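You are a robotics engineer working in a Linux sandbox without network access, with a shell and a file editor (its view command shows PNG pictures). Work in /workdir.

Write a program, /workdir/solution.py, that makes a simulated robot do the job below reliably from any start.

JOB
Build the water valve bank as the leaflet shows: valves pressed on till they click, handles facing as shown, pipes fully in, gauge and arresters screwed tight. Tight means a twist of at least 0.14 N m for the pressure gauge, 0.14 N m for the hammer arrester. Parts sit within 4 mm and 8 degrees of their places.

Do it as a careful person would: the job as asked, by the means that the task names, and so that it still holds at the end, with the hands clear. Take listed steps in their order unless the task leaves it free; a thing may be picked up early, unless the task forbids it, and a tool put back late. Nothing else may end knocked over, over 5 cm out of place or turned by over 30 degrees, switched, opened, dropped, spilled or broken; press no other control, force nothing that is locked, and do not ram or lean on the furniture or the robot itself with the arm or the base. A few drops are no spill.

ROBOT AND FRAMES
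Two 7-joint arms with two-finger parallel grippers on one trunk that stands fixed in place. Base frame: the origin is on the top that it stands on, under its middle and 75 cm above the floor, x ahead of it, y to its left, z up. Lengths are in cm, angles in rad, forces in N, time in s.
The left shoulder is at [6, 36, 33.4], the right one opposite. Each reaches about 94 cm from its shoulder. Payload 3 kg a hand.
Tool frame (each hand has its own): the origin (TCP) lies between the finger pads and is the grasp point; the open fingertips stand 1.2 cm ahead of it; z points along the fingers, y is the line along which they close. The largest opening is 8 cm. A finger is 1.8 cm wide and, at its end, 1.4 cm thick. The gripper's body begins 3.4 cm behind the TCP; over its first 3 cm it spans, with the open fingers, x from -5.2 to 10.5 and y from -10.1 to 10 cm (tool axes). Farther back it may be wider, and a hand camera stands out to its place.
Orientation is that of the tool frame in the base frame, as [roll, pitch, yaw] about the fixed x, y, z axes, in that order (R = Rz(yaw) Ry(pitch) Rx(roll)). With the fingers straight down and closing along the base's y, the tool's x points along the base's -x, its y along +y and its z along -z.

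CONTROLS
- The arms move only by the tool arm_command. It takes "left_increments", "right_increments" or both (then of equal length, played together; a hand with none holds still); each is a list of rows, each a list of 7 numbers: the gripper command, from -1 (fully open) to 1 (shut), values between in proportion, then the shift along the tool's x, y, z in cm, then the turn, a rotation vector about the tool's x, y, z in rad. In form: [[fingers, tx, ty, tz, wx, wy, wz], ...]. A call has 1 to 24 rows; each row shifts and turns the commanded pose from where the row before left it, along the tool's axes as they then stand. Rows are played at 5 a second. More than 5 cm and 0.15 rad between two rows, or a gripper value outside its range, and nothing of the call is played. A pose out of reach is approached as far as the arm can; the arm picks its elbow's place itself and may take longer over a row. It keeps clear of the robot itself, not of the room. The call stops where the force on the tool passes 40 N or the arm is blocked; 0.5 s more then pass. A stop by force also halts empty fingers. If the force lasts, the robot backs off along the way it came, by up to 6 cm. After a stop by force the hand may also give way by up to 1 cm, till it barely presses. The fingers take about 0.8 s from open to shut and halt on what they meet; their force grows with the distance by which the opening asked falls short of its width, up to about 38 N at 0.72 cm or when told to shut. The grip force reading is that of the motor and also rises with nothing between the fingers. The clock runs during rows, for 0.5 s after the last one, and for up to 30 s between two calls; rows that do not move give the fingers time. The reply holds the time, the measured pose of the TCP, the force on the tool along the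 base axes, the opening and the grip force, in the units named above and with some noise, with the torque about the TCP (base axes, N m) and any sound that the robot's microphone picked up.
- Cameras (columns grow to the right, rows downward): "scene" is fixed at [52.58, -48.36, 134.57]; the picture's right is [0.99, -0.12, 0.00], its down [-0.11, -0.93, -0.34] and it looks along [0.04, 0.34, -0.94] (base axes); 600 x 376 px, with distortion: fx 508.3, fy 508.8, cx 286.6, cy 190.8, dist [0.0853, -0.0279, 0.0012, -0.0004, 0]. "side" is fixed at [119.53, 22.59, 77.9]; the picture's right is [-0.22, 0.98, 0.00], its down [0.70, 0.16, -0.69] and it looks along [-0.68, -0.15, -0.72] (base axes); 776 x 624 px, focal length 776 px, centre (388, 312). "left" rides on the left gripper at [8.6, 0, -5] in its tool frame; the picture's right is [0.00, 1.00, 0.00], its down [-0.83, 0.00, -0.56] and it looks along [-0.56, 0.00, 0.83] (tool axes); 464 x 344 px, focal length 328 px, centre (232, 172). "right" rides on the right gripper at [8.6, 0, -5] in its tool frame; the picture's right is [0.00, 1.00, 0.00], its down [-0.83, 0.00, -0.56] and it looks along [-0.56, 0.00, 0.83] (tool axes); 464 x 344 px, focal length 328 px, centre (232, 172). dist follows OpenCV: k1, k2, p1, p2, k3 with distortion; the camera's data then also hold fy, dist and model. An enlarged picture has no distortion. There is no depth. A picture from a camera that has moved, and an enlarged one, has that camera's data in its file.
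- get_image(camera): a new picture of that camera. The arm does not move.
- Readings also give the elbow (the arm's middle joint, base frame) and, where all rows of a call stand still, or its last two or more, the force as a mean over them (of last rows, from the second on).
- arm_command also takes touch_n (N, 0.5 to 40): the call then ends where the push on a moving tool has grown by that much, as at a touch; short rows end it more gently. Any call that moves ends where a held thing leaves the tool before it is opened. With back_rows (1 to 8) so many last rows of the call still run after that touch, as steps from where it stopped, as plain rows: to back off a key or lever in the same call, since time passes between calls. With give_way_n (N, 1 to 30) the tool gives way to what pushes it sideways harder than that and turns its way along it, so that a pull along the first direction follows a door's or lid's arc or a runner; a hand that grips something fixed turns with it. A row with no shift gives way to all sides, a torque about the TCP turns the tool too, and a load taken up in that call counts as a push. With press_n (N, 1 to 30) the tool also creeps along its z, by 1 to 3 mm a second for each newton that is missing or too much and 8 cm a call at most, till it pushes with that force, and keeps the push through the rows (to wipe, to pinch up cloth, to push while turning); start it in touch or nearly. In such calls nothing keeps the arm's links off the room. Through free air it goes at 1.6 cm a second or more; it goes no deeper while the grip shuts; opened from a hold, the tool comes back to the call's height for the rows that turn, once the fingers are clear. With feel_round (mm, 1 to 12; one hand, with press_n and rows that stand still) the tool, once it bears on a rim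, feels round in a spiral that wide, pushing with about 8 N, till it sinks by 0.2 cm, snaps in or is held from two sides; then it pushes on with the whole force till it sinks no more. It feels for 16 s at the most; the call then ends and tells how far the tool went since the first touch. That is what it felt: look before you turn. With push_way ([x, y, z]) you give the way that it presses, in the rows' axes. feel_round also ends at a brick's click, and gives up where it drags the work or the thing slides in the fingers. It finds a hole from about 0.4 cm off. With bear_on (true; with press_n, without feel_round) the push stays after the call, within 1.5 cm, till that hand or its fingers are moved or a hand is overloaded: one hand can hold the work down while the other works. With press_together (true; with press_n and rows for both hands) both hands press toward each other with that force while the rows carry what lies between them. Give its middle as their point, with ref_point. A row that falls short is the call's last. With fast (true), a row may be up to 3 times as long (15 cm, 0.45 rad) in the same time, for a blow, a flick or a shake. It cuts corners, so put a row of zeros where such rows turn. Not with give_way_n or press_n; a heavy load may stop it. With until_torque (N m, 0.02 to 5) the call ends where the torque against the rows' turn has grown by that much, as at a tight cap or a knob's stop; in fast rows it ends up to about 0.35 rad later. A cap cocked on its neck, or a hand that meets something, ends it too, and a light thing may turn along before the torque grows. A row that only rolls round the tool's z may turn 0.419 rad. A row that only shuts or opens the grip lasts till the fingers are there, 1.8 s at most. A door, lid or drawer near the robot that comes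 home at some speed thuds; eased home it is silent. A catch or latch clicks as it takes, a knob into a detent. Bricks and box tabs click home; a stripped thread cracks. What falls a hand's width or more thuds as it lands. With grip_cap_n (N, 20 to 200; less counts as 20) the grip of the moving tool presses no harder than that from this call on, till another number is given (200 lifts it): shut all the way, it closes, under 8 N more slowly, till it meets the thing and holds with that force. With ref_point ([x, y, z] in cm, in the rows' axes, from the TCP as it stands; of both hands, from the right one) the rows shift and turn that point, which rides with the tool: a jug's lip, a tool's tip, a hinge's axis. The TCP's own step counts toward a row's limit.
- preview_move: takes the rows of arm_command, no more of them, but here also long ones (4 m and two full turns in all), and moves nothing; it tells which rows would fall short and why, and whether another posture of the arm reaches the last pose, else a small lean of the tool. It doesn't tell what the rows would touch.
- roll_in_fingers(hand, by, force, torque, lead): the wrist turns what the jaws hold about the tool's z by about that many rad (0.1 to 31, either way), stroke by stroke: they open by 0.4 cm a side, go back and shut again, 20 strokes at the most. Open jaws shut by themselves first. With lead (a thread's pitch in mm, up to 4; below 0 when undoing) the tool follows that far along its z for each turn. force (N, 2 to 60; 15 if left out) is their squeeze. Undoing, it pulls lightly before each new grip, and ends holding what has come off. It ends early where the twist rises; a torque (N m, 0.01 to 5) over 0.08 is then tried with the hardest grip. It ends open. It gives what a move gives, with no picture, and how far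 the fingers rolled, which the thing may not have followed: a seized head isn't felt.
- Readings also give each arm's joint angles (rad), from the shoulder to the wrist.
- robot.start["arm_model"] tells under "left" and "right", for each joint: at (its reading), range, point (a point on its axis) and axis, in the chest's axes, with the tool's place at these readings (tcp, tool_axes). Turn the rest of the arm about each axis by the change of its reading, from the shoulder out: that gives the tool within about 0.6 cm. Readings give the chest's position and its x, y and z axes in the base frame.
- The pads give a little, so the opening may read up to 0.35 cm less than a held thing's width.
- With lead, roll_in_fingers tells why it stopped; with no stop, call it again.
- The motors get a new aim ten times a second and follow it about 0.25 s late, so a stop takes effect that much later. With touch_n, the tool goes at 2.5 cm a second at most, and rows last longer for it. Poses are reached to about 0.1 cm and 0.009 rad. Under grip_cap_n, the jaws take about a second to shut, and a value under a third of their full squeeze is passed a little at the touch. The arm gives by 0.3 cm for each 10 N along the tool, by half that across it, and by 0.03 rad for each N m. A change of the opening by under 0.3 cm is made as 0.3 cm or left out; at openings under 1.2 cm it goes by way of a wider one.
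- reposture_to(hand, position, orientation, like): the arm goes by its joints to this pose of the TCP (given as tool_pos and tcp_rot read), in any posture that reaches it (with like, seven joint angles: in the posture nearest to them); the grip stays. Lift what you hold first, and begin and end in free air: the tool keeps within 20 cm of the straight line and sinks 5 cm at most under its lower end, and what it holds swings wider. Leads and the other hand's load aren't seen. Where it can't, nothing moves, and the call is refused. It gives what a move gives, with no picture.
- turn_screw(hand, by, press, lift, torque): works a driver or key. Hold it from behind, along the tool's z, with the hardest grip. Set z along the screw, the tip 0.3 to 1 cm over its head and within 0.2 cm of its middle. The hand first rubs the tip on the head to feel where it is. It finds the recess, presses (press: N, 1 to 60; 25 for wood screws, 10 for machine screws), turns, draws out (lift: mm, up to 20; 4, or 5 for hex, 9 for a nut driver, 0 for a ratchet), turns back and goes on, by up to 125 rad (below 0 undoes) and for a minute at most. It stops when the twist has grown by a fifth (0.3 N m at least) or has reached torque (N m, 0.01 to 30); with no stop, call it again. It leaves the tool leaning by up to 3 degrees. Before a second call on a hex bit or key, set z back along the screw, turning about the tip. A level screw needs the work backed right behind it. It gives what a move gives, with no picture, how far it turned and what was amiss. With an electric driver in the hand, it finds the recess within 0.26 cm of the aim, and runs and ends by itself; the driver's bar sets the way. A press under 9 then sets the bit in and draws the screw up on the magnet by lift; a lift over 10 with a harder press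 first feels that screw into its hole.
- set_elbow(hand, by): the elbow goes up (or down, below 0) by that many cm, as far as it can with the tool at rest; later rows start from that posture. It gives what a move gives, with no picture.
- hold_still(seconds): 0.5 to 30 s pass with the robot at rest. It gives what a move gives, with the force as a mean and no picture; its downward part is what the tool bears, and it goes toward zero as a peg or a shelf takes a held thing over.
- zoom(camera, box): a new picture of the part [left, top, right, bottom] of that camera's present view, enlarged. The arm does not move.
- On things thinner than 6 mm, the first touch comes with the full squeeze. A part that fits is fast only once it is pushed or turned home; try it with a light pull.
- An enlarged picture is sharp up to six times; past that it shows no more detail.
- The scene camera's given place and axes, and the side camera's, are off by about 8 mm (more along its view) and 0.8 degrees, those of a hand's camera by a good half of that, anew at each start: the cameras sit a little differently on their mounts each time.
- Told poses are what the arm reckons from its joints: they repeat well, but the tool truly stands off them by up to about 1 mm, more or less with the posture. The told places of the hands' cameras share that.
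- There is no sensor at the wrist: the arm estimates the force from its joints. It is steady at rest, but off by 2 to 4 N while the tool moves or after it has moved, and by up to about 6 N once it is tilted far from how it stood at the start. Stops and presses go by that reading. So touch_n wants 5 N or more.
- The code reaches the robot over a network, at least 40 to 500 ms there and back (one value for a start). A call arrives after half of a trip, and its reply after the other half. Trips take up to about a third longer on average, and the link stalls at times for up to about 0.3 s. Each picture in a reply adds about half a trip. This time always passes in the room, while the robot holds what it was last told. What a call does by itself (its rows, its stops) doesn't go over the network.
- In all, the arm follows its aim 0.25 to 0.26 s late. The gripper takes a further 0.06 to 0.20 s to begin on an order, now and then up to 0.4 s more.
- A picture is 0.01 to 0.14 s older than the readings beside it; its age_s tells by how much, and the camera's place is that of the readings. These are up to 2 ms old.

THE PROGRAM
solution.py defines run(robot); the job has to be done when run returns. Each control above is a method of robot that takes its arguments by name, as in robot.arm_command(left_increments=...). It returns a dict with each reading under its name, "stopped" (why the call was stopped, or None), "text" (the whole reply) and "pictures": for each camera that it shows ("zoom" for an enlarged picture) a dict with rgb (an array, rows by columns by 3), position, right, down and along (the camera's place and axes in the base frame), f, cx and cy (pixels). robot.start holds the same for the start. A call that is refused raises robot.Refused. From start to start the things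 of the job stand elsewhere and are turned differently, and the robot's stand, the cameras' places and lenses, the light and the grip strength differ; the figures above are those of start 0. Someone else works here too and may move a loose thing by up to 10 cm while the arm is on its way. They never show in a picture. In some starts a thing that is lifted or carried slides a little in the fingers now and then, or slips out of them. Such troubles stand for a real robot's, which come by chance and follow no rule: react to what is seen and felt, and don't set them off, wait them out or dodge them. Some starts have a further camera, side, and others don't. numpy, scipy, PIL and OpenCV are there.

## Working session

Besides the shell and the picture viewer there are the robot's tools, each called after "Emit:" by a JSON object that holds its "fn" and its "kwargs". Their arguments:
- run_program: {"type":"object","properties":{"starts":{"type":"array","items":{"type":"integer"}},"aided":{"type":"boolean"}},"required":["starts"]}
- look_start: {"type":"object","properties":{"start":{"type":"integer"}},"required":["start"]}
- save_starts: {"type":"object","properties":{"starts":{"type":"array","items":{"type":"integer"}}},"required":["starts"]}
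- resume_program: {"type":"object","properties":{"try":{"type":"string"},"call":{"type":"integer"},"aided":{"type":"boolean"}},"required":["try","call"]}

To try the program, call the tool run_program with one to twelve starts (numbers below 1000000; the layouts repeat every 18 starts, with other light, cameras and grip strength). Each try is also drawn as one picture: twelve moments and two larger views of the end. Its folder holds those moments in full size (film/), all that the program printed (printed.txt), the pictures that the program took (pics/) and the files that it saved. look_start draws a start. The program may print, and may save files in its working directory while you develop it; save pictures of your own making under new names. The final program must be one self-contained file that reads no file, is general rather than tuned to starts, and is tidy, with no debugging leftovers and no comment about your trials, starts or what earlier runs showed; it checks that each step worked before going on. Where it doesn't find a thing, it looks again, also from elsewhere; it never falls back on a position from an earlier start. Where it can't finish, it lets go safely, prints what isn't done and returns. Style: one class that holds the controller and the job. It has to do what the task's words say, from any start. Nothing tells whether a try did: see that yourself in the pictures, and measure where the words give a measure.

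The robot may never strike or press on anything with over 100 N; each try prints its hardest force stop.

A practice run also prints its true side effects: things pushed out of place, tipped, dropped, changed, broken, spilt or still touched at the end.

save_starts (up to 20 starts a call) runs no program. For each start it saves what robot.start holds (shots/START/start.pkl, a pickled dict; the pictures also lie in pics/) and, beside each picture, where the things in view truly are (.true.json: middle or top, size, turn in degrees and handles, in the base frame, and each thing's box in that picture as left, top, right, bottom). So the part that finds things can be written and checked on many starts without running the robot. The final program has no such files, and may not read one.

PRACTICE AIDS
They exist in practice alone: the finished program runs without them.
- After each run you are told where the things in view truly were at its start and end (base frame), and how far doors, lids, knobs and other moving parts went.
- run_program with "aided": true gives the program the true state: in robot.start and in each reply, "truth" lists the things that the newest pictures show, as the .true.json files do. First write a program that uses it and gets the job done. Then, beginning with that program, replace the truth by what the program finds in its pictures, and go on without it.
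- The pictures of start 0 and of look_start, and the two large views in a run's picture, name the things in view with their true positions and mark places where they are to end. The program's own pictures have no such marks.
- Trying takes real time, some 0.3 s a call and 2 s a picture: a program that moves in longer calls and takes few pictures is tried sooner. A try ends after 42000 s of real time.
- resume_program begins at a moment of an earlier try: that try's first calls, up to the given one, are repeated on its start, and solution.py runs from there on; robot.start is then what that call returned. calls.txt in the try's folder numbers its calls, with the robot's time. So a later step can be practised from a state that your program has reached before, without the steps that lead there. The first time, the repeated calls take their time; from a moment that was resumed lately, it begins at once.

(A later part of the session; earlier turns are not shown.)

```bash
cd /workdir && wc -l src/*.py && cat src/00_head.py src/10_geometry.py src/20_models.py
```

```text
   16 src/00_head.py
  185 src/10_geometry.py
  169 src/20_models.py
  275 src/30_vision.py
  250 src/35_search.py
  130 src/40_arm.py
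  201 src/50_control.py
  217 src/60_looking.py
  218 src/70_handling.py
  159 src/80_joining.py
 1820 total
"""Builds the water valve bank with two arms, in the order of its leaflet.

Everything is found by matching shape models to the pictures. The hand cameras are calibrated on
the manifold, lying parts are stood up by passing them from hand to hand, and every joint is
checked by feel and by sight before the next one is begun. Lengths are in cm, angles in rad.
"""
import itertools
import math
from collections import namedtuple
from types import SimpleNamespace

import cv2
import numpy as np
from scipy.spatial import ConvexHull
from scipy.spatial.transform import Rotation

# ---------------------------------------------------------------- poses

X, Y, Z = np.eye(3)


def unit(v):
    v = np.asarray(v, float)
    return v / max(np.linalg.norm(v), 1e-12)


def rot(vector):
    return cv2.Rodrigues(np.array(vector, float))[0]


def rotvec(matrix):
    return Rotation.from_matrix(matrix[..., :3, :3]).as_rotvec()


def frame(place=(0, 0, 0), axes=None):
    pose = np.eye(4)
    pose[:3, 3] = place
    if axes is not None:
        pose[:3, :3] = axes
    return pose


def turned(vector):
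    return frame(axes=rot(vector))


def raised(pose, height):
    return frame(height * Z) @ pose


def backed(pose, distance):
    return pose @ frame(-distance * Z)


def inverse(pose):
    return frame(-pose[:3, 3] @ pose[:3, :3], pose[:3, :3].T)


def apply(pose, points):
    """The points carried by one pose, or by each of a stack of poses."""
    shift = pose[:3, 3] if pose.ndim == 2 else pose[:, None, :3, 3]
    return np.asarray(points, float) @ np.swapaxes(pose[..., :3, :3], -1, -2) + shift


def nudged(pose, step):
    """The pose after a small shift and turn along its own axes."""
    return pose @ frame(step[:3], rot(step[3:]))


def axes_from(z, x):
    z = unit(z)
    x = unit(x - z * (z @ x))
    return np.column_stack([x, np.cross(z, x), z])


def heading(angle):
    return np.array([math.cos(angle), math.sin(angle), 0.0])


def angle_between(a, b):
    return math.acos(float(np.clip(unit(a) @ unit(b), -1, 1)))


def gap(a, b):
    """Distance and angle between two poses."""
    return np.linalg.norm(a[:3, 3] - b[:3, 3]), np.linalg.norm(rotvec(a[:3, :3].T @ b[:3, :3]))


def between(a, b, share):
    turn = rotvec(a[:3, :3].T @ b[:3, :3])
    return frame(a[:3, 3] + share * (b[:3, 3] - a[:3, 3]), a[:3, :3] @ rot(share * turn))


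def around(count):
    return np.arange(count) * 2 * math.pi / count


# ---------------------------------------------------------------- shapes, made of convex solids

NOTHING, BLUE, RED, DARK, WHITE, BRASS, COPPER, STEEL, BEVEL, WOOD, PLAIN = range(11)
Solid = namedtuple("Solid", "tone corners normals offsets middle radius")
Skin = namedtuple("Skin", "points normals tones")


def body(shape, pose=None, **more):
    return SimpleNamespace(shape=shape, pose=np.eye(4) if pose is None else pose, **more)


def without(things, *left_out):
    return [thing for thing in things if not any(thing is other for other in left_out)]


def solid(tone, points):
    hull = ConvexHull(points)
    planes = np.unique(hull.equations.round(5), axis=0)
    corners = np.asarray(points, float)[hull.vertices]
    middle = (corners.min(0) + corners.max(0)) / 2
    return Solid(tone, corners, planes[:, :3], -planes[:, 3], middle,
                 np.linalg.norm(corners - middle, axis=1).max())


def moved(shape, pose):
    return [solid(piece.tone, apply(pose, piece.corners)) for piece in shape]


def block(tone, xs, ys, zs, bevel=0.0):
    low, high = np.array([xs, ys, zs], float).T
    signs = np.array(list(itertools.product((-1, 1), repeat=3)))
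    insets = bevel * np.array([[0, 1, 1], [1, 0, 1], [1, 1, 0], [.3, .3, 1], [.3, 1, .3], [1, .3, .3]])
    return solid(tone, np.vstack([(low + high) / 2 + signs * ((high - low) / 2 - i) for i in insets]))


def loft(*levels):
    """A plain solid through rectangles, each given as (z, xs, ys)."""
    return solid(PLAIN, [(x, y, z) for z, xs, ys in levels for x in xs for y in ys])


def lathe(tone, profile, at=(0, 0, 0), axis=Z, sides=24, phase=0.0):
    """A convex solid of revolution; the profile lists (height, radius)."""
    angles = phase + around(sides)
    grow = 1.0 if sides == 6 else 2 / (1 + math.cos(math.pi / sides))
    points = np.vstack([np.column_stack([r * grow * np.cos(angles), r * grow * np.sin(angles),
                                         np.full(sides, h)]) for h, r in profile])
    return solid(tone, apply(frame(at, axes_from(axis, Y if abs(axis[0]) > 0.9 else X)), points))


def rod(tone, low, high, radius, **where):
    return lathe(tone, [(low, radius), (high, radius)], **where)


def capsule(radius, *centres):
    ways = [unit(way) for way in itertools.product((-1, 0, 1), repeat=3) if any(way)]
    return solid(PLAIN, [centre + radius * way for centre in centres for way in ways])


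def corners_of(shape):
    return np.vstack([piece.corners for piece in shape])


def outside(piece, points):
    """How far at least each point is from the solid; negative inside it."""
    return (points @ piece.normals.T - piece.offsets).max(-1)


def skin(shape, spacing):
    """Evenly spread points on the outer surface of a shape."""
    found = []
    for piece in shape:
        hull = ConvexHull(piece.corners)
        points, normals = [], []
        for triangle, plane in zip(piece.corners[hull.simplices], hull.equations):
            count = math.ceil(np.linalg.norm(triangle - np.roll(triangle, 1, 0), axis=1).max() / spacing)
            i, j = np.triu_indices(count + 1)
            points.append(np.column_stack([i, j - i, count - j]) @ triangle / count)
            normals.append(np.tile(plane[:3], (len(i), 1)))
        points, normals = np.vstack(points), np.vstack(normals)
        keep = np.unique(np.round(points / spacing + normals), axis=0, return_index=True)[1]
        for other in without(shape, piece):
            keep = keep[outside(other, points[keep] + 0.01 * normals[keep]) > 0]
        found.append((points[keep], normals[keep], np.full(len(keep), piece.tone)))
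    return Skin(*map(np.concatenate, zip(*found)))


def distances(points, bodies, enough):
    """How far each point is from the bodies, as far as that is under `enough`."""
    flat, margin = np.reshape(points, (-1, 3)), max(enough, 0)
    least = np.full(len(flat), float(enough))
    for thing in (thing for thing in bodies if thing.shape):
        local, corners = apply(inverse(thing.pose), flat), corners_of(thing.shape)
        rows = np.flatnonzero(((local > corners.min(0) - margin) & (local < corners.max(0) + margin)).all(1))
        local = local[rows]
        for piece in thing.shape if len(rows) else ():
            near = ((local - piece.middle) ** 2).sum(1) < (piece.radius + margin) ** 2
            least[rows[near]] = np.minimum(least[rows[near]], outside(piece, local[near]))
    return least.reshape(np.shape(points)[:-1])


def clearance(points, bodies, enough):
    return distances(points, bodies, enough).min()


# ---------------------------------------------------------------- the kit
# The manifold's frame: x along the bars toward the end studs, y from COLD to HOT, z up from the table.

BOARD_TOP, PLATE_TOP, SEAT_HEIGHT, PIPE_HEIGHT = 0.9, 2.17, 6.5, 10.2
BARS = {RED: 4.65, BLUE: -4.65}
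PORTS = {RED: (-13.55, -8.03, -2.5), BLUE: (-13.55, -8.03, -2.5, 3.02)}
GAUGE_STUD, END_STUD = 5.25, 13.3
TIGHT = 0.14  # N m


def manifold_shape():
    shape = [block(DARK, (-17.25, 17.25), (-8.5, 8.5), (BOARD_TOP, PLATE_TOP), 0.2)]
    for tone, y in BARS.items():
        bar = dict(at=(0, y, 4.25), axis=X)
        shape += [block(tone, (-2.55, 2.55), (y - 3.68, y - 2.2), (2.0, PLATE_TOP + 0.02)),
                  rod(COPPER, -15.8, 15.76, 1.38, **bar), rod(BRASS, -16.92, -15.8, 1.68, sides=6, **bar)]
        for x in (-10.79, 9.27):
            shape += [block(tone, (x - 0.72, x + 0.72), (y - 1.92, y + 1.92), (1.8, 4.53), 0.15),
                      rod(tone, x - 0.67, x + 0.67, 1.5, **bar)]
        for x in PORTS[tone]:
            shape += [rod(COPPER, 4.25, SEAT_HEIGHT, 1.14, at=(x, y, 0)),
                      lathe(COPPER, [(SEAT_HEIGHT, 0.74), (8.33, 0.74), (8.68, 0.6)], at=(x, y, 0))]
        for x in (END_STUD, GAUGE_STUD) if tone == RED else (END_STUD,):
            shape += [rod(BRASS, 5.1, SEAT_HEIGHT, 1.18, at=(x, y, 0), sides=6, phase=math.pi / 6),
                      rod(BRASS, SEAT_HEIGHT, 7.68, 0.54, at=(x, y, 0))]
    return shape


def rack_shape():
    pegs = [*itertools.product((-22.5, -29.25, -36.05), (-6.72, 1.32)), (-26.2, 9.05),
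            (35.1, 4.8), (22.3, 3.45), (27.9, 3.45)]
    collars = [*itertools.product((22.5, 27.5, 32.5), (-8.25, -2.87)), (37.2, -5.6)]
    return ([rod(WOOD, BOARD_TOP, 2.55, 0.68, at=(x, y, 0), sides=12) for x, y in pegs]
            + [rod(WOOD, BOARD_TOP, 2.9, 1.4, at=(x, y, 0), sides=12) for x, y in collars])


def valve_shape(tone):
    return [block(tone, (1.96, 2.77), (-0.49, 0.49), (1.23, 4.77), 0.22), rod(tone, 0.18, 0.7, 1.4),
            rod(tone, 5.3, 5.82, 1.4), rod(BRASS, 0, 6, 1.34), rod(STEEL, -0.01, 6.01, 0.9, sides=16),
            rod(BRASS, 1.2, 2.0, 0.43, at=3 * Z, axis=X, sides=12)]


def pipe_shape(tone):
    return [lathe(tone, [(0.01, 0.6), (0.15, 0.74), (9.85, 0.74), (9.99, 0.6)]), rod(DARK, 0, 10, 0.45, sides=16)]


def gauge_shape():
    return [rod(WHITE, 4.7, 4.88, 2.34, sides=32), rod(BRASS, 0, 1.4, 1.2), rod(DARK, -0.01, 1, 0.6, sides=12),
            rod(BRASS, 1.4, 2.53, 0.69, sides=12), rod(STEEL, 2.52, 2.6, 2.24, sides=32),
            lathe(BEVEL, [(2.53, 2.24), (2.85, 2.5)], sides=32), rod(STEEL, 2.85, 4.5, 2.5, sides=32),
            lathe(BEVEL, [(4.5, 2.5), (4.87, 2.34)], sides=32)]


def arrester_shape():
    return [rod(WHITE, 4.6, 7.1, 1.24), rod(BRASS, 0, 1.2, 1.17),
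            lathe(COPPER, [(1.2, 0.92), (2.3, 1.18), (8.88, 1.18), (9.6, 0.9), (9.7, 0.4)])]


Rest = namedtuple("Rest", "pose headings key anchors usual")


def resting(shape, turns, headings, anchors, usual=False):
    """How the shape, turned in that order, rests on the level z = 0.

    With it go the number of headings to try, and the solids whose tone gives it away in a picture.
    """
    pose = np.eye(4)
    for turn in turns:
        pose = turned(turn) @ pose
    return Rest(raised(pose, -apply(pose, corners_of(shape))[:, 2].min()), headings, shape[anchors[0]].tone,
                [shape[k].middle for k in anchors], usual)


def pattern(name, shape, rests, **more):
    """What it takes to find a shape in a picture."""
    size = np.ptp(corners_of(shape), axis=0).max()
    return SimpleNamespace(name=name, shape=shape, skin=skin(shape, max(0.45, size / 35)), rests=rests, **more)


QUARTER = math.pi / 2
MOUNT, PASS, SHIFT = range(3)
Grasp = namedtuple("Grasp", "pose width use cost")


def grasps(use, width, heights, spins, pitches=around(24), depths=(0, 0.35, 0.7), offset=0.0):
    """Tool poses in a part's frame: closing across its axis, pitched away from it, stopping short by a depth.

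    They serve to MOUNT the part, to PASS it to the other hand, or just to SHIFT it to a better place.
    """
    return [Grasp(frame(height * Z + math.copysign(offset, math.cos(spin)) * heading(spin), rot((spin - QUARTER) * Z))
                  @ backed(turned((math.pi + pitch) * Y), depth), width, use, 2 * use + depth + 0.3 * k)
            for (k, height), spin, pitch, depth in itertools.product(enumerate(heights), spins, pitches, depths)]


def passing(width, heights, spins, **more):
    """Grasps that leave the part's top to the other hand, with the camera on the far side."""
    return [grasp for grasp in grasps(PASS, width, heights, spins, around(24)[4:21], **more) if grasp.pose[2, 0] < 0.01]


def round_grasps(width, top, low, low_width):
    return (grasps(MOUNT, width, [top], around(24), [0], (0, 0.5)) + passing(low_width, [low], around(24))
            + grasps(SHIFT, width, [top], around(24), [-0.17, -0.1, 0.1, 0.17, *around(24)], (0, 0.5)))


def valve_grasps():
    beside = [QUARTER + half + sign * offset for half in (0, math.pi) for sign in (-1, 1) for offset in (0.1, 0.3, 0.5)]
    by_ends = [Grasp(frame(3 * Z, axes_from(heading(angle), heading(angle - QUARTER))) @ frame((aside, 0, -depth)),
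                     6.0, SHIFT, 4 + depth + abs(aside))
               for angle in around(24) for aside in (-0.5, 0, 0.5) for depth in (0, 0.35, 0.7, 1.1, 1.4)]
    handle_in_view = [grasp._replace(cost=0.5 * (grasp.pose[0, 0] < 0))
                      for grasp in grasps(MOUNT, 2.7, [5.4], beside, [0], [0])]
    return (handle_in_view + by_ends + grasps(SHIFT, 2.7, [5.0], beside, depths=[0])
            + grasps(SHIFT, 4.15, (3.0, 2.2, 1.4), [0, math.pi], depths=(0, 0.4, 0.8), offset=0.7)
            + passing(4.15, (2.0, 2.5, 3.0), [0, math.pi], depths=(0, 0.3, 0.6), offset=0.7)
            + passing(2.7, (2.0, 2.5, 3.0), beside))


# The hand may stand askew to a grasp by these turns, at a cost: shutting squares the part.
SKEWS = [(turned((roll, 0, yaw)), abs(roll) + 3 * abs(yaw)) for roll in (0, -0.15, 0.15, -0.3, 0.3) for yaw in (0, -0.2, 0.2)]


def part(name, shape, rests, holds, entry, threaded=False, handle=False):
    """A kind of part; `entry` is how high above its seat it stands when it only just meets its mate."""
    length = corners_of(shape)[:, 2].max()
    flips = [np.eye(4)] if threaded else [np.eye(4), frame(length * Z, rot(math.pi * X))]
    return pattern(name, shape, [resting(shape, *rest) for rest in rests], middle=length / 2 * Z,
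                   core=np.linspace(0.15, 0.85, 6)[:, None] * length * Z, length=length, flips=flips,
                   girth=corners_of(shape)[:, 1].max(),
                   grasps=holds, entry=entry, threaded=threaded, handle=handle)


COLOUR_NAMES = {RED: "red", BLUE: "blue"}
STANDING, LYING = ((), 1, [0], True), ([QUARTER * X], 48, [0])
VALVES = {tone: part(f"{colour} valve", valve_shape(tone), [((), 18, [0, 2], True), ([QUARTER * X, 0.3 * Y], 24, [0, 1], True)],
                     valve_grasps(), 2.18, handle=True) for tone, colour in COLOUR_NAMES.items()}
PIPES = {tone: part(f"{colour} pipe", pipe_shape(tone), [STANDING, LYING], round_grasps(1.5, 8.3, 4.5, 1.5), 2.3)
         for tone, colour in COLOUR_NAMES.items()}
GAUGE = part("gauge", gauge_shape(), [STANDING, ([math.pi * X], 1, [1]), ([1.08 * X], 24, [0]), ([QUARTER * X], 24, [0]),
                                      ([QUARTER * X], 24, [1])], round_grasps(5.0, 3.8, 0.7, 2.2), 1.18, threaded=True)
ARRESTER = part("arrester", arrester_shape(), [STANDING, LYING], round_grasps(2.4, 8.0, 4.2, 2.4), 1.18, threaded=True)
KINDS = [GAUGE, ARRESTER, *VALVES.values(), *PIPES.values()]

Seat = namedtuple("Seat", "name kind pose")


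def leaflet_steps():
    """Every part's place on the manifold, in the leaflet's order. All handles point to the COLD side."""
    def seat(kind, where, x, tone, height=SEAT_HEIGHT):
        return Seat(f"{kind.name} {where}", kind, frame((x, BARS[tone], height), rot(-QUARTER * Z)))

    steps = [seat(GAUGE, "on the HOT bar", GAUGE_STUD, RED), seat(ARRESTER, "on the HOT bar", END_STUD, RED),
             seat(ARRESTER, "on the COLD bar", END_STUD, BLUE)]
    for kinds, height in ((VALVES, SEAT_HEIGHT), (PIPES, PIPE_HEIGHT)):
        steps += [seat(kinds[tone], f"at port {k + 1}", x, tone, height)
                  for tone in (RED, BLUE) for k, x in enumerate(PORTS[tone])]
    return steps


STEPS = leaflet_steps()
BOARD = [block(WOOD, (-40, 40), (-11.5, 17.4), (0, BOARD_TOP))]
RACK = rack_shape()
MANIFOLD = pattern("manifold", manifold_shape(), [Rest(np.eye(4), 90, RED, [(0, 1.71, PLATE_TOP)], True)])
LEAFLET = [loft((0, (-21.5, 21.5), (0, 17)), (26, (-21.5, 21.5), (14.8, 17)), (28, (-20, 20), (16, 16.5)))]
BEHIND_BOARD = [loft((0, (-32, 24), (21.5, 45)), (28, (-32, 24), (35, 45)))]
TABLE = [block(PLAIN, (-60, 140), (-110, 110), (-5, 0))]


UNSEEN_TABLE = [block(PLAIN, (18, 110), (-45, 60), (0, 28))]
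UNSEEN_PARTS = [block(PLAIN, (-45, 45), (-16, 20), (0, 11))]
```

```bash
cd /workdir && cat src/40_arm.py src/50_control.py
```

```text
# ---------------------------------------------------------------- the robot's own shape and joints

HANDS = ("left", "right")
OTHER = dict(zip(HANDS, HANDS[::-1]))
FINGER = [loft((1.2, (-.9, .9), (0, 1.3)), (-1.0, (-.95, .95), (0, 1.45))),
          loft((-1.0, (-.95, .95), (0, 1.45)), (-2.5, (-1.05, 1.05), (0, 2.6)), (-3.6, (-1.05, 1.05), (0, 2.6)))]
PALM = [loft((-3.5, (-2, 2), (-10.1, 10.1)), (-8, (-3.2, 3.2), (-10.4, 10.4)), (-11, (-3.2, 3.2), (-10.4, 10.4))),
        block(PLAIN, (-5.2, -2), (-1.7, 1.7), (-8.7, -5))]
CAMERA_HOUSING = [loft((-4.6, (7.6, 10.5), (-1.6, 1.6)), (-9, (7, 11.4), (-2, 2))),
                  block(PLAIN, (2, 10), (-2, 2), (-11, -7.5))]
FINGER_POINTS = skin(FINGER, 0.5).points
PALM_POINTS = skin(PALM + CAMERA_HOUSING, 1.3).points
CAMERA = frame((8.6, 0, -5), axes_from((-0.56, 0, 0.83), Y))
MAST = rod(PLAIN, 0, 90, 6.5, at=(-1, -2.5, 0))


def finger_poses(width):
    return frame(width / 2 * Y), turned(math.pi * Z) @ frame(width / 2 * Y)


def hand_bodies(tool, width, housing=True):
    return ([body(FINGER, tool @ pose) for pose in finger_poses(width)]
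            + [body(PALM + CAMERA_HOUSING if housing else PALM, tool)])


def finger_points(width):
    return np.vstack([apply(pose, FINGER_POINTS) for pose in finger_poses(width)])


def hand_rooms(tools, widths, obstacles, enough):
    """Clearance of a hand at each of these poses, if it has any; the palm is given a wider berth than the fingers."""
    tools, sides = np.array(tools), np.sign(finger_points(1)[:, 1:2]) * Y
    fingers = finger_points(0) + np.reshape(widths, (-1, 1, 1)) / 2 * sides
    rooms = distances(apply(tools, fingers), obstacles, enough).min(1)
    free = rooms > -0.3
    rooms[free] = np.minimum(rooms[free], distances(apply(tools[free], PALM_POINTS), obstacles, enough + 0.4).min(1) - 0.4)
    return rooms


def hand_room(tools, width, obstacles, enough):
    return hand_rooms(tools, width, obstacles, enough).min()


def grasp_rooms(tools, openings, obstacles):
    """Clearance of a hand that comes in along its fingers to each of these poses, and then lifts."""
    rooms = hand_rooms(tools, openings, obstacles, 0.7)
    for step, size in ((backed, 2), (backed, 5), (backed, 16), (raised, 3), (raised, 7)):
        if (free := rooms > -0.3).any():
            rooms[free] = np.minimum(rooms[free], hand_rooms(step(tools[free], size), openings[free], obstacles, 0.7))
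    return rooms


def looking_at(target, distance, side, lean):
    """The tool pose that shows the target from that distance, with the camera toward the given side."""
    axes = axes_from(-Z, heading(side)) @ rot(lean * Y)
    camera = frame(axes=axes) @ CAMERA
    return frame(target - distance * camera[:3, 2] - camera[:3, 3], axes)


def arm_chain(model, chest):
    """Joint lines, tool pose and link shapes, all as they stand at the model's readings."""
    points, axes = apply(chest, model["point"]), np.array([unit(a) for a in model["axis"]]) @ chest[:3, :3].T
    across, _, along = np.array(model["tool_axes"])
    tool = chest @ frame(model["tcp"], axes_from(along, across))
    shoulder, upper, elbow, wrist = points[1:5]
    back, side = unit(axes[4] * (axes[4] @ (elbow - wrist))), axes[5]
    links = {1: [capsule(7, 0.3 * shoulder + 0.7 * upper, upper)],
             2: [capsule(6.5, elbow - 6 * axes[3], elbow + 6 * axes[3])],
             4: [capsule(6.5, wrist + 36 * back, wrist + 20 * back),
                 capsule(5, wrist + 18 * back + 4 * side, wrist + 8 * side)],
             5: [capsule(5.5, wrist, *apply(tool, [-24 * Z, -15 * Z]))]}
    cross = np.array([np.cross(axis, -np.eye(3)) for axis in axes])
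    low, high = np.array(model["range"]).T
    return SimpleNamespace(at=np.array(model["at"]), low=low, high=high, points=points, axes=axes, cross=cross,
                           tool=tool, links=links, skins={k: skin(shape, 3.0).points for k, shape in links.items()},
                           pedestal=rod(PLAIN, 0, shoulder[2] + 5, 9, at=shoulder * (1, 1, 0)))


def link_motions(arm, postures):
    """How each link has moved from where it stood at the model's readings, for a stack of postures."""
    angles = (np.atleast_2d(postures) - arm.at)[..., None, None]
    turns = np.eye(3) + np.sin(angles) * arm.cross + (1 - np.cos(angles)) * (arm.cross @ arm.cross)
    motions = np.tile(np.eye(4), turns.shape[:2] + (1, 1))
    motions[..., :3, :3] = turns
    motions[..., :3, 3] = arm.points - np.einsum("nkij,kj->nki", turns, arm.points)
    for k in range(1, 7):
        motions[:, k] = motions[:, k - 1] @ motions[:, k]
    return motions


def tool_poses(arm, postures):
    return link_motions(arm, postures)[:, -1] @ arm.tool


def strain(arm, postures):
    """Per joint: grows near the ends of the ranges and as the elbow or the wrist swing aside."""
    share = (2 * postures - arm.low - arm.high) / (arm.high - arm.low)
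    return 2 * share ** 10 + np.array([0, 0, 0.25, 0, 0.05, 0, 0]) * postures ** 2


def reaching(arm, goal, seeds, ease=0.0):
    """The postures, found from the seeds, that put the tool at the goal; `ease` relaxes them."""
    postures = np.array(seeds, float, ndmin=2)
    low, high = arm.low + 0.1, arm.high - 0.1
    for step in range(45 if ease else 12):
        motions = link_motions(arm, postures)
        tool, turns = motions[:, -1] @ arm.tool, motions[..., :3, :3]
        axes = np.einsum("nkij,kj->nki", turns, arm.axes)
        levers = tool[:, None, :3, 3] - motions[..., :3, 3] - np.einsum("nkij,kj->nki", turns, arm.points)
        effect = np.concatenate([np.cross(axes, levers) / 40, axes], 2)
        miss = np.hstack([(goal[:3, 3] - tool[:, :3, 3]) / 40,
                          rotvec(goal[:3, :3] @ tool[:, :3, :3].transpose(0, 2, 1))])
        wish = (strain(arm, postures - 0.01) - strain(arm, postures + 0.01)) / 0.02
        wish = np.clip(wish * ease * (step < 35), -0.15, 0.15)
        rest = miss - np.einsum("nk,nkc->nc", wish, effect)
        normal = effect.transpose(0, 2, 1) @ effect + 1e-4 * np.eye(6)
        change = wish + (effect @ np.linalg.solve(normal, rest[..., None]))[..., 0]
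        change *= 0.5 / np.maximum(np.abs(change).max(1, keepdims=True), 0.5)
        postures = np.clip(postures + change, low, high)
    return postures[np.abs(miss).max(1) < 2e-3]


def rows_between(start, end, fingers, stride):
    distance, angle = gap(start, end)
    count = max(1, math.ceil(max(distance / stride, angle / 0.13)))
    poses = [between(start, end, k / count) for k in range(count + 1)]
    steps = [inverse(a) @ b for a, b in zip(poses, poses[1:])]
    return [[fingers, *step[:3, 3].tolist(), *rotvec(step).tolist()] for step in steps]


# ---------------------------------------------------------------- the controller and the job

SEED_SPREAD = np.random.default_rng(0).normal(size=(32, 7)) * (1.0, 0.3, 0.4, 0.4, 0.8, 0.5, 1.6)
PARKING = {hand: frame((36, side * 66, 40), axes_from(-Z, heading(-side * 2.2))) for hand, side in zip(HANDS, (1, -1))}

# A station: the x and y looked at, the distance, the side that the camera is on, and the tool's lean.
CALIBRATION_STATIONS = [(0, 0, 27, -QUARTER, 0), (-9, 0, 25, math.pi, 0.35), (8, 0, 27, QUARTER, 0),
                        (9, 0, 22, -2.4, 0), (-6, 0, 22, -0.8, 0), (0, 0, 30, 2.4, 0)]
SURVEY_STATIONS = [
    {"right": [(-24, 5, 37, -QUARTER, 0), (-10, 8, 35, -2.4, 0)],
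     "left": [(28, 2, 33, math.pi, 0), (28, 1, 33, 1.9, 0), (-31, -2, 35, 0, 0), (-28, 4, 35, 2.4, 0.25)]},
    {"right": [(-33, 2, 30, -0.8, 0), (-10, 12, 30, -QUARTER, 0.2), (-8, -9, 32, -QUARTER, 0)],
     "left": [(34, 8, 30, 2.6, 0), (5, 0, 36, math.pi, 0.3), (-33, -7, 28, -0.8, 0.25), (-31, 12, 28, 0, 0.25)]},
    {"right": [(-15, -8, 34, math.pi, 0.2), (5, -5, 34, -2.2, 0.2)],
     "left": [(40, 15, 36, math.pi, 0), (10, 12, 32, -QUARTER, 0.2), (25, -5, 32, 2.6, 0.2), (-42, 2, 34, 0, 0)]}]
# Where hands may meet: a spot above the board and an extra height. Where a part may be put down.
MEETING_SPOTS = [((x, y, 0), height) for height in (0, 4, 9) for x, y in ((-24, 2), (-17, -1), (-30, 0))]
FREE_SPOTS = [*itertools.product((-36, -32.6, -29, -25.8, -22), (-2.7, 5.2, 12)), *((x, 13) for x in range(-16, 38, 4))]


class ValveBankJob:
    """Steps that fail raise RuntimeError; `mount` catches it, makes things safe and tries again."""

    def __init__(self, robot):
        self.robot = robot
        self.reading = dict(robot.start)
        chest = frame(robot.start["chest position"], np.array(robot.start["chest axes"]).T)
        self.arms = {hand: arm_chain(robot.start["arm_model"][hand], chest) for hand in HANDS}
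        self.fingers = {hand: -1.0 for hand in HANDS}
        self.held = {}
        self.mounts = {camera: body([], gain=np.ones(3, np.float32), aligned=False) for camera in robot.start["pictures"]}
        self.fixed_cameras = {name: picture for name, picture in robot.start["pictures"].items() if name not in HANDS}
        self.table, self.stand = body(TABLE), body([MAST] + [arm.pedestal for arm in self.arms.values()])
        self.bank, self.board, self.rack, self.leaflet = body([]), body([]), body([]), body([])
        self.unseen, self.grounds = body(UNSEEN_TABLE), (self.board, self.bank)
        self.loose, self.mounted = [], []
        self.snags = []  # tool poses at which a grasp came to nothing

    # ------------------------------------------------------------ readings and moves

    def call(self, control, **arguments):
        try:
            reply = getattr(self.robot, control)(**arguments)
        except self.robot.Refused as refusal:
            raise RuntimeError(f"{control} was refused ({refusal})") from None
        self.reading.update(reply)
        for hand, hold in self.held.items():
            hold.part.pose = self.tool(hand) @ hold.grip
        return reply

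    def tool(self, hand):
        axes = Rotation.from_euler("xyz", self.reading[hand + "_tcp_rot"]).as_matrix()
        return frame(self.reading[hand + "_tool_pos"], axes)

    def joints(self, hand):
        return np.array(self.reading[hand + "_joint angles"])

    def width(self, hand):
        return self.reading[hand + "_width"]

    def play(self, hand, rows, **options):
        for first in range(0, len(rows), 24):
            reply = self.call("arm_command", **{hand + "_increments": rows[first:first + 24]}, **options)
            if reply["stopped"]:
                break
        return reply

    def stay(self, hand, count, **options):
        return self.play(hand, [[self.fingers[hand]] + [0.0] * 6] * count, **options)

    def open_to(self, hand, width):
        self.fingers[hand] = 1 - width / 4
        self.stay(hand, 1)

    def slide(self, hand, goal, stride=3.0, **options):
        """A straight move that may end early; returns why it did."""
        return self.play(hand, rows_between(self.tool(hand), goal, self.fingers[hand], stride), **options)["stopped"]

    def move(self, hand, goal, stride=3.0, **options):
        """A straight move that has to arrive; a second go takes up what the arm had given under a load."""
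        for _ in range(2):
            stopped = self.slide(hand, goal, stride, **options)
            distance, angle = gap(self.tool(hand), goal)
            if stopped or distance < 0.25 or np.linalg.norm(self.reading[hand + "_force"]) > 8:
                break
        if distance > 0.6 or angle > 0.05:
            raise RuntimeError(f"the {hand} hand did not arrive ({stopped or 'it fell short'})")

    # ------------------------------------------------------------ planning clear of things

    def link_bodies(self, hand, posture):
        motions = link_motions(self.arms[hand], posture)[0]
        return [body(shape, motions[k]) for k, shape in self.arms[hand].links.items()]

    def arm_bodies(self, hand, posture, width):
        return self.link_bodies(hand, posture) + hand_bodies(tool_poses(self.arms[hand], posture)[0], width)

    def things(self, *left_out):
        return [self.table, self.stand, self.rack, self.unseen] + self.scenery(*left_out)

    def scenery(self, *left_out):
        return without([self.bank, self.board, self.leaflet] + self.loose + self.mounted, *left_out)

    def obstacles(self, hand):
        other = OTHER[hand]
        load = [self.held[other].part] if other in self.held else []
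        return self.things() + self.arm_bodies(other, self.joints(other), self.width(other)) + load

    def link_points(self, hand, postures):
        arm = self.arms[hand]
        motions = link_motions(arm, postures)
        return np.vstack([apply(motions[:, k], points).reshape(-1, 3) for k, points in arm.skins.items()])

    def posture_for(self, hand, poses, obstacles):
        """The easiest posture at the first pose from which straight moves lead through the others.

        Returns it with its cost, or None.
        """
        arm = self.arms[hand]
        found = reaching(arm, poses[-1], np.vstack([self.joints(hand), (arm.low + arm.high) / 2 + SEED_SPREAD]), 0.6)
        costs = strain(arm, found).sum(1) + 0.03 * np.abs(found - self.joints(hand)).max(1)
        for k in sorted(np.unique(costs.round(1), return_index=True)[1], key=costs.__getitem__):
            chain = [found[k:k + 1]]
            for pose in poses[-2::-1]:
                chain.append(reaching(arm, pose, chain[-1]) if len(chain[-1]) else chain[-1])
            if costs[k] < 2 and len(chain[-1]) and clearance(self.link_points(hand, np.vstack(chain)), obstacles, 2) > 1:
                return chain[-1][0], strain(arm, np.vstack(chain)).sum(1).max()
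        return None

    def route(self, hand, end):
        """Postures from the present one to `end`, with free joint moves between them.

        Where it can, the way leads high enough to clear even parts that stand where none are known.
        """
        arm, start, obstacles = self.arms[hand], self.joints(hand), self.obstacles(hand)
        cushion = [body(UNSEEN_PARTS, self.board.pose)] if self.board.shape else []
        carried = [PALM_POINTS, finger_points(self.width(hand))[::3]]
        if hand in self.held:
            carried.append(apply(self.held[hand].grip, self.held[hand].part.kind.skin.points[::3]))
        carried, known = np.vstack(carried), {}

        def room(a, b):
            key = (a.tobytes(), b.tobytes())
            if key not in known:
                steps = np.linspace(a, b, 1 + math.ceil(np.abs(b - a) @ (20, 20, 12, 14, 6, 6, 4)))
                points = np.vstack([self.link_points(hand, steps), *apply(tool_poses(arm, steps), carried)])
                known[key] = clearance(points, obstacles, 2.5), clearance(points, cushion, 1.0)
            return known[key]

        def lifted(posture):
            pose = tool_poses(arm, posture)[0]
            inward = unit((arm.points[0] - pose[:3, 3]) * (1, 1, 0)) * (np.linalg.norm(pose[:2, 3] - arm.points[0, :2]) > 65)
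            return [posture] + [above for height in (7, 15, 25)
                                for above in reaching(arm, frame(height * (Z + 0.3 * inward)) @ pose, posture)]

        def length(way):
            return sum(1 + np.abs(b - a).max() for a, b in zip(way, way[1:]) if a is not b)

        routes = sorted(([start, a, b, end] for a, b in itertools.product(lifted(start), lifted(end))), key=length)
        middles = np.clip((start + end) / 2 + 0.4 * SEED_SPREAD - (0, 0.3, 0, 0, 0, 0, 0), arm.low + 0.15, arm.high - 0.15)
        routes += [[start, a, middle, b, end] for middle in middles for _, a, b, _ in routes[len(routes) // 2::4]]
        needed = min(room(start, start)[0], room(end, end)[0]) - 0.4
        for cushioned, way in itertools.product((True, False), routes):
            legs = list(zip(way, way[1:]))
            if (not cushioned or all(room(*leg)[1] > 0.5 for leg in legs[1:-1])) and all(room(*leg)[0] > needed for leg in legs):
                return [start] + [b for a, b in legs if a is not b]
        raise RuntimeError(f"no free way for the {hand} arm")

    def swing(self, hand, start, end, pose=None):
        """A move by the joints, split where it would curve too far; rows stand in if it is refused."""
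        poses = tool_poses(self.arms[hand], np.linspace(start, end, 9))
        path = poses[:, :3, 3]
        curve = np.linalg.norm(path - np.linspace(path[0], path[-1], 9), axis=1).max()
        if curve > 14 or path[:, 2].min() < min(path[0, 2], path[-1, 2]) - 3:
            self.swing(hand, start, (start + end) / 2)
            self.swing(hand, (start + end) / 2, end, pose)
            return
        pose = poses[-1] if pose is None else pose
        try:
            stopped = self.call("reposture_to", hand=hand, position=pose[:3, 3].tolist(), like=end.tolist(),
                                orientation=Rotation.from_matrix(pose[:3, :3]).as_euler("xyz").tolist())["stopped"]
        except RuntimeError:
            chain = [self.tool(hand), *poses[1:-1], pose]
            rows = [row for a, b in zip(chain, chain[1:]) for row in rows_between(a, b, self.fingers[hand], 4.0)]
            stopped = self.play(hand, rows)["stopped"]
        if stopped or gap(self.tool(hand), pose)[0] > 1.5:
            raise RuntimeError(f"the {hand} arm did not get through ({stopped or 'out of reach'})")

    def travel(self, hand, *poses):
        """Goes through free air to the first pose, in a posture that also suits the others."""
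        plan = self.posture_for(hand, poses, self.obstacles(hand))
        if plan is None:
            raise RuntimeError(f"the {hand} arm cannot reach there")
        way = self.route(hand, plan[0])
        for start, end in zip(way, way[1:]):
            self.swing(hand, start, end, poses[0] if end is way[-1] else None)

    def park(self, hand):
        if gap(self.tool(hand), PARKING[hand])[0] > 2:
            self.travel(hand, PARKING[hand])
```

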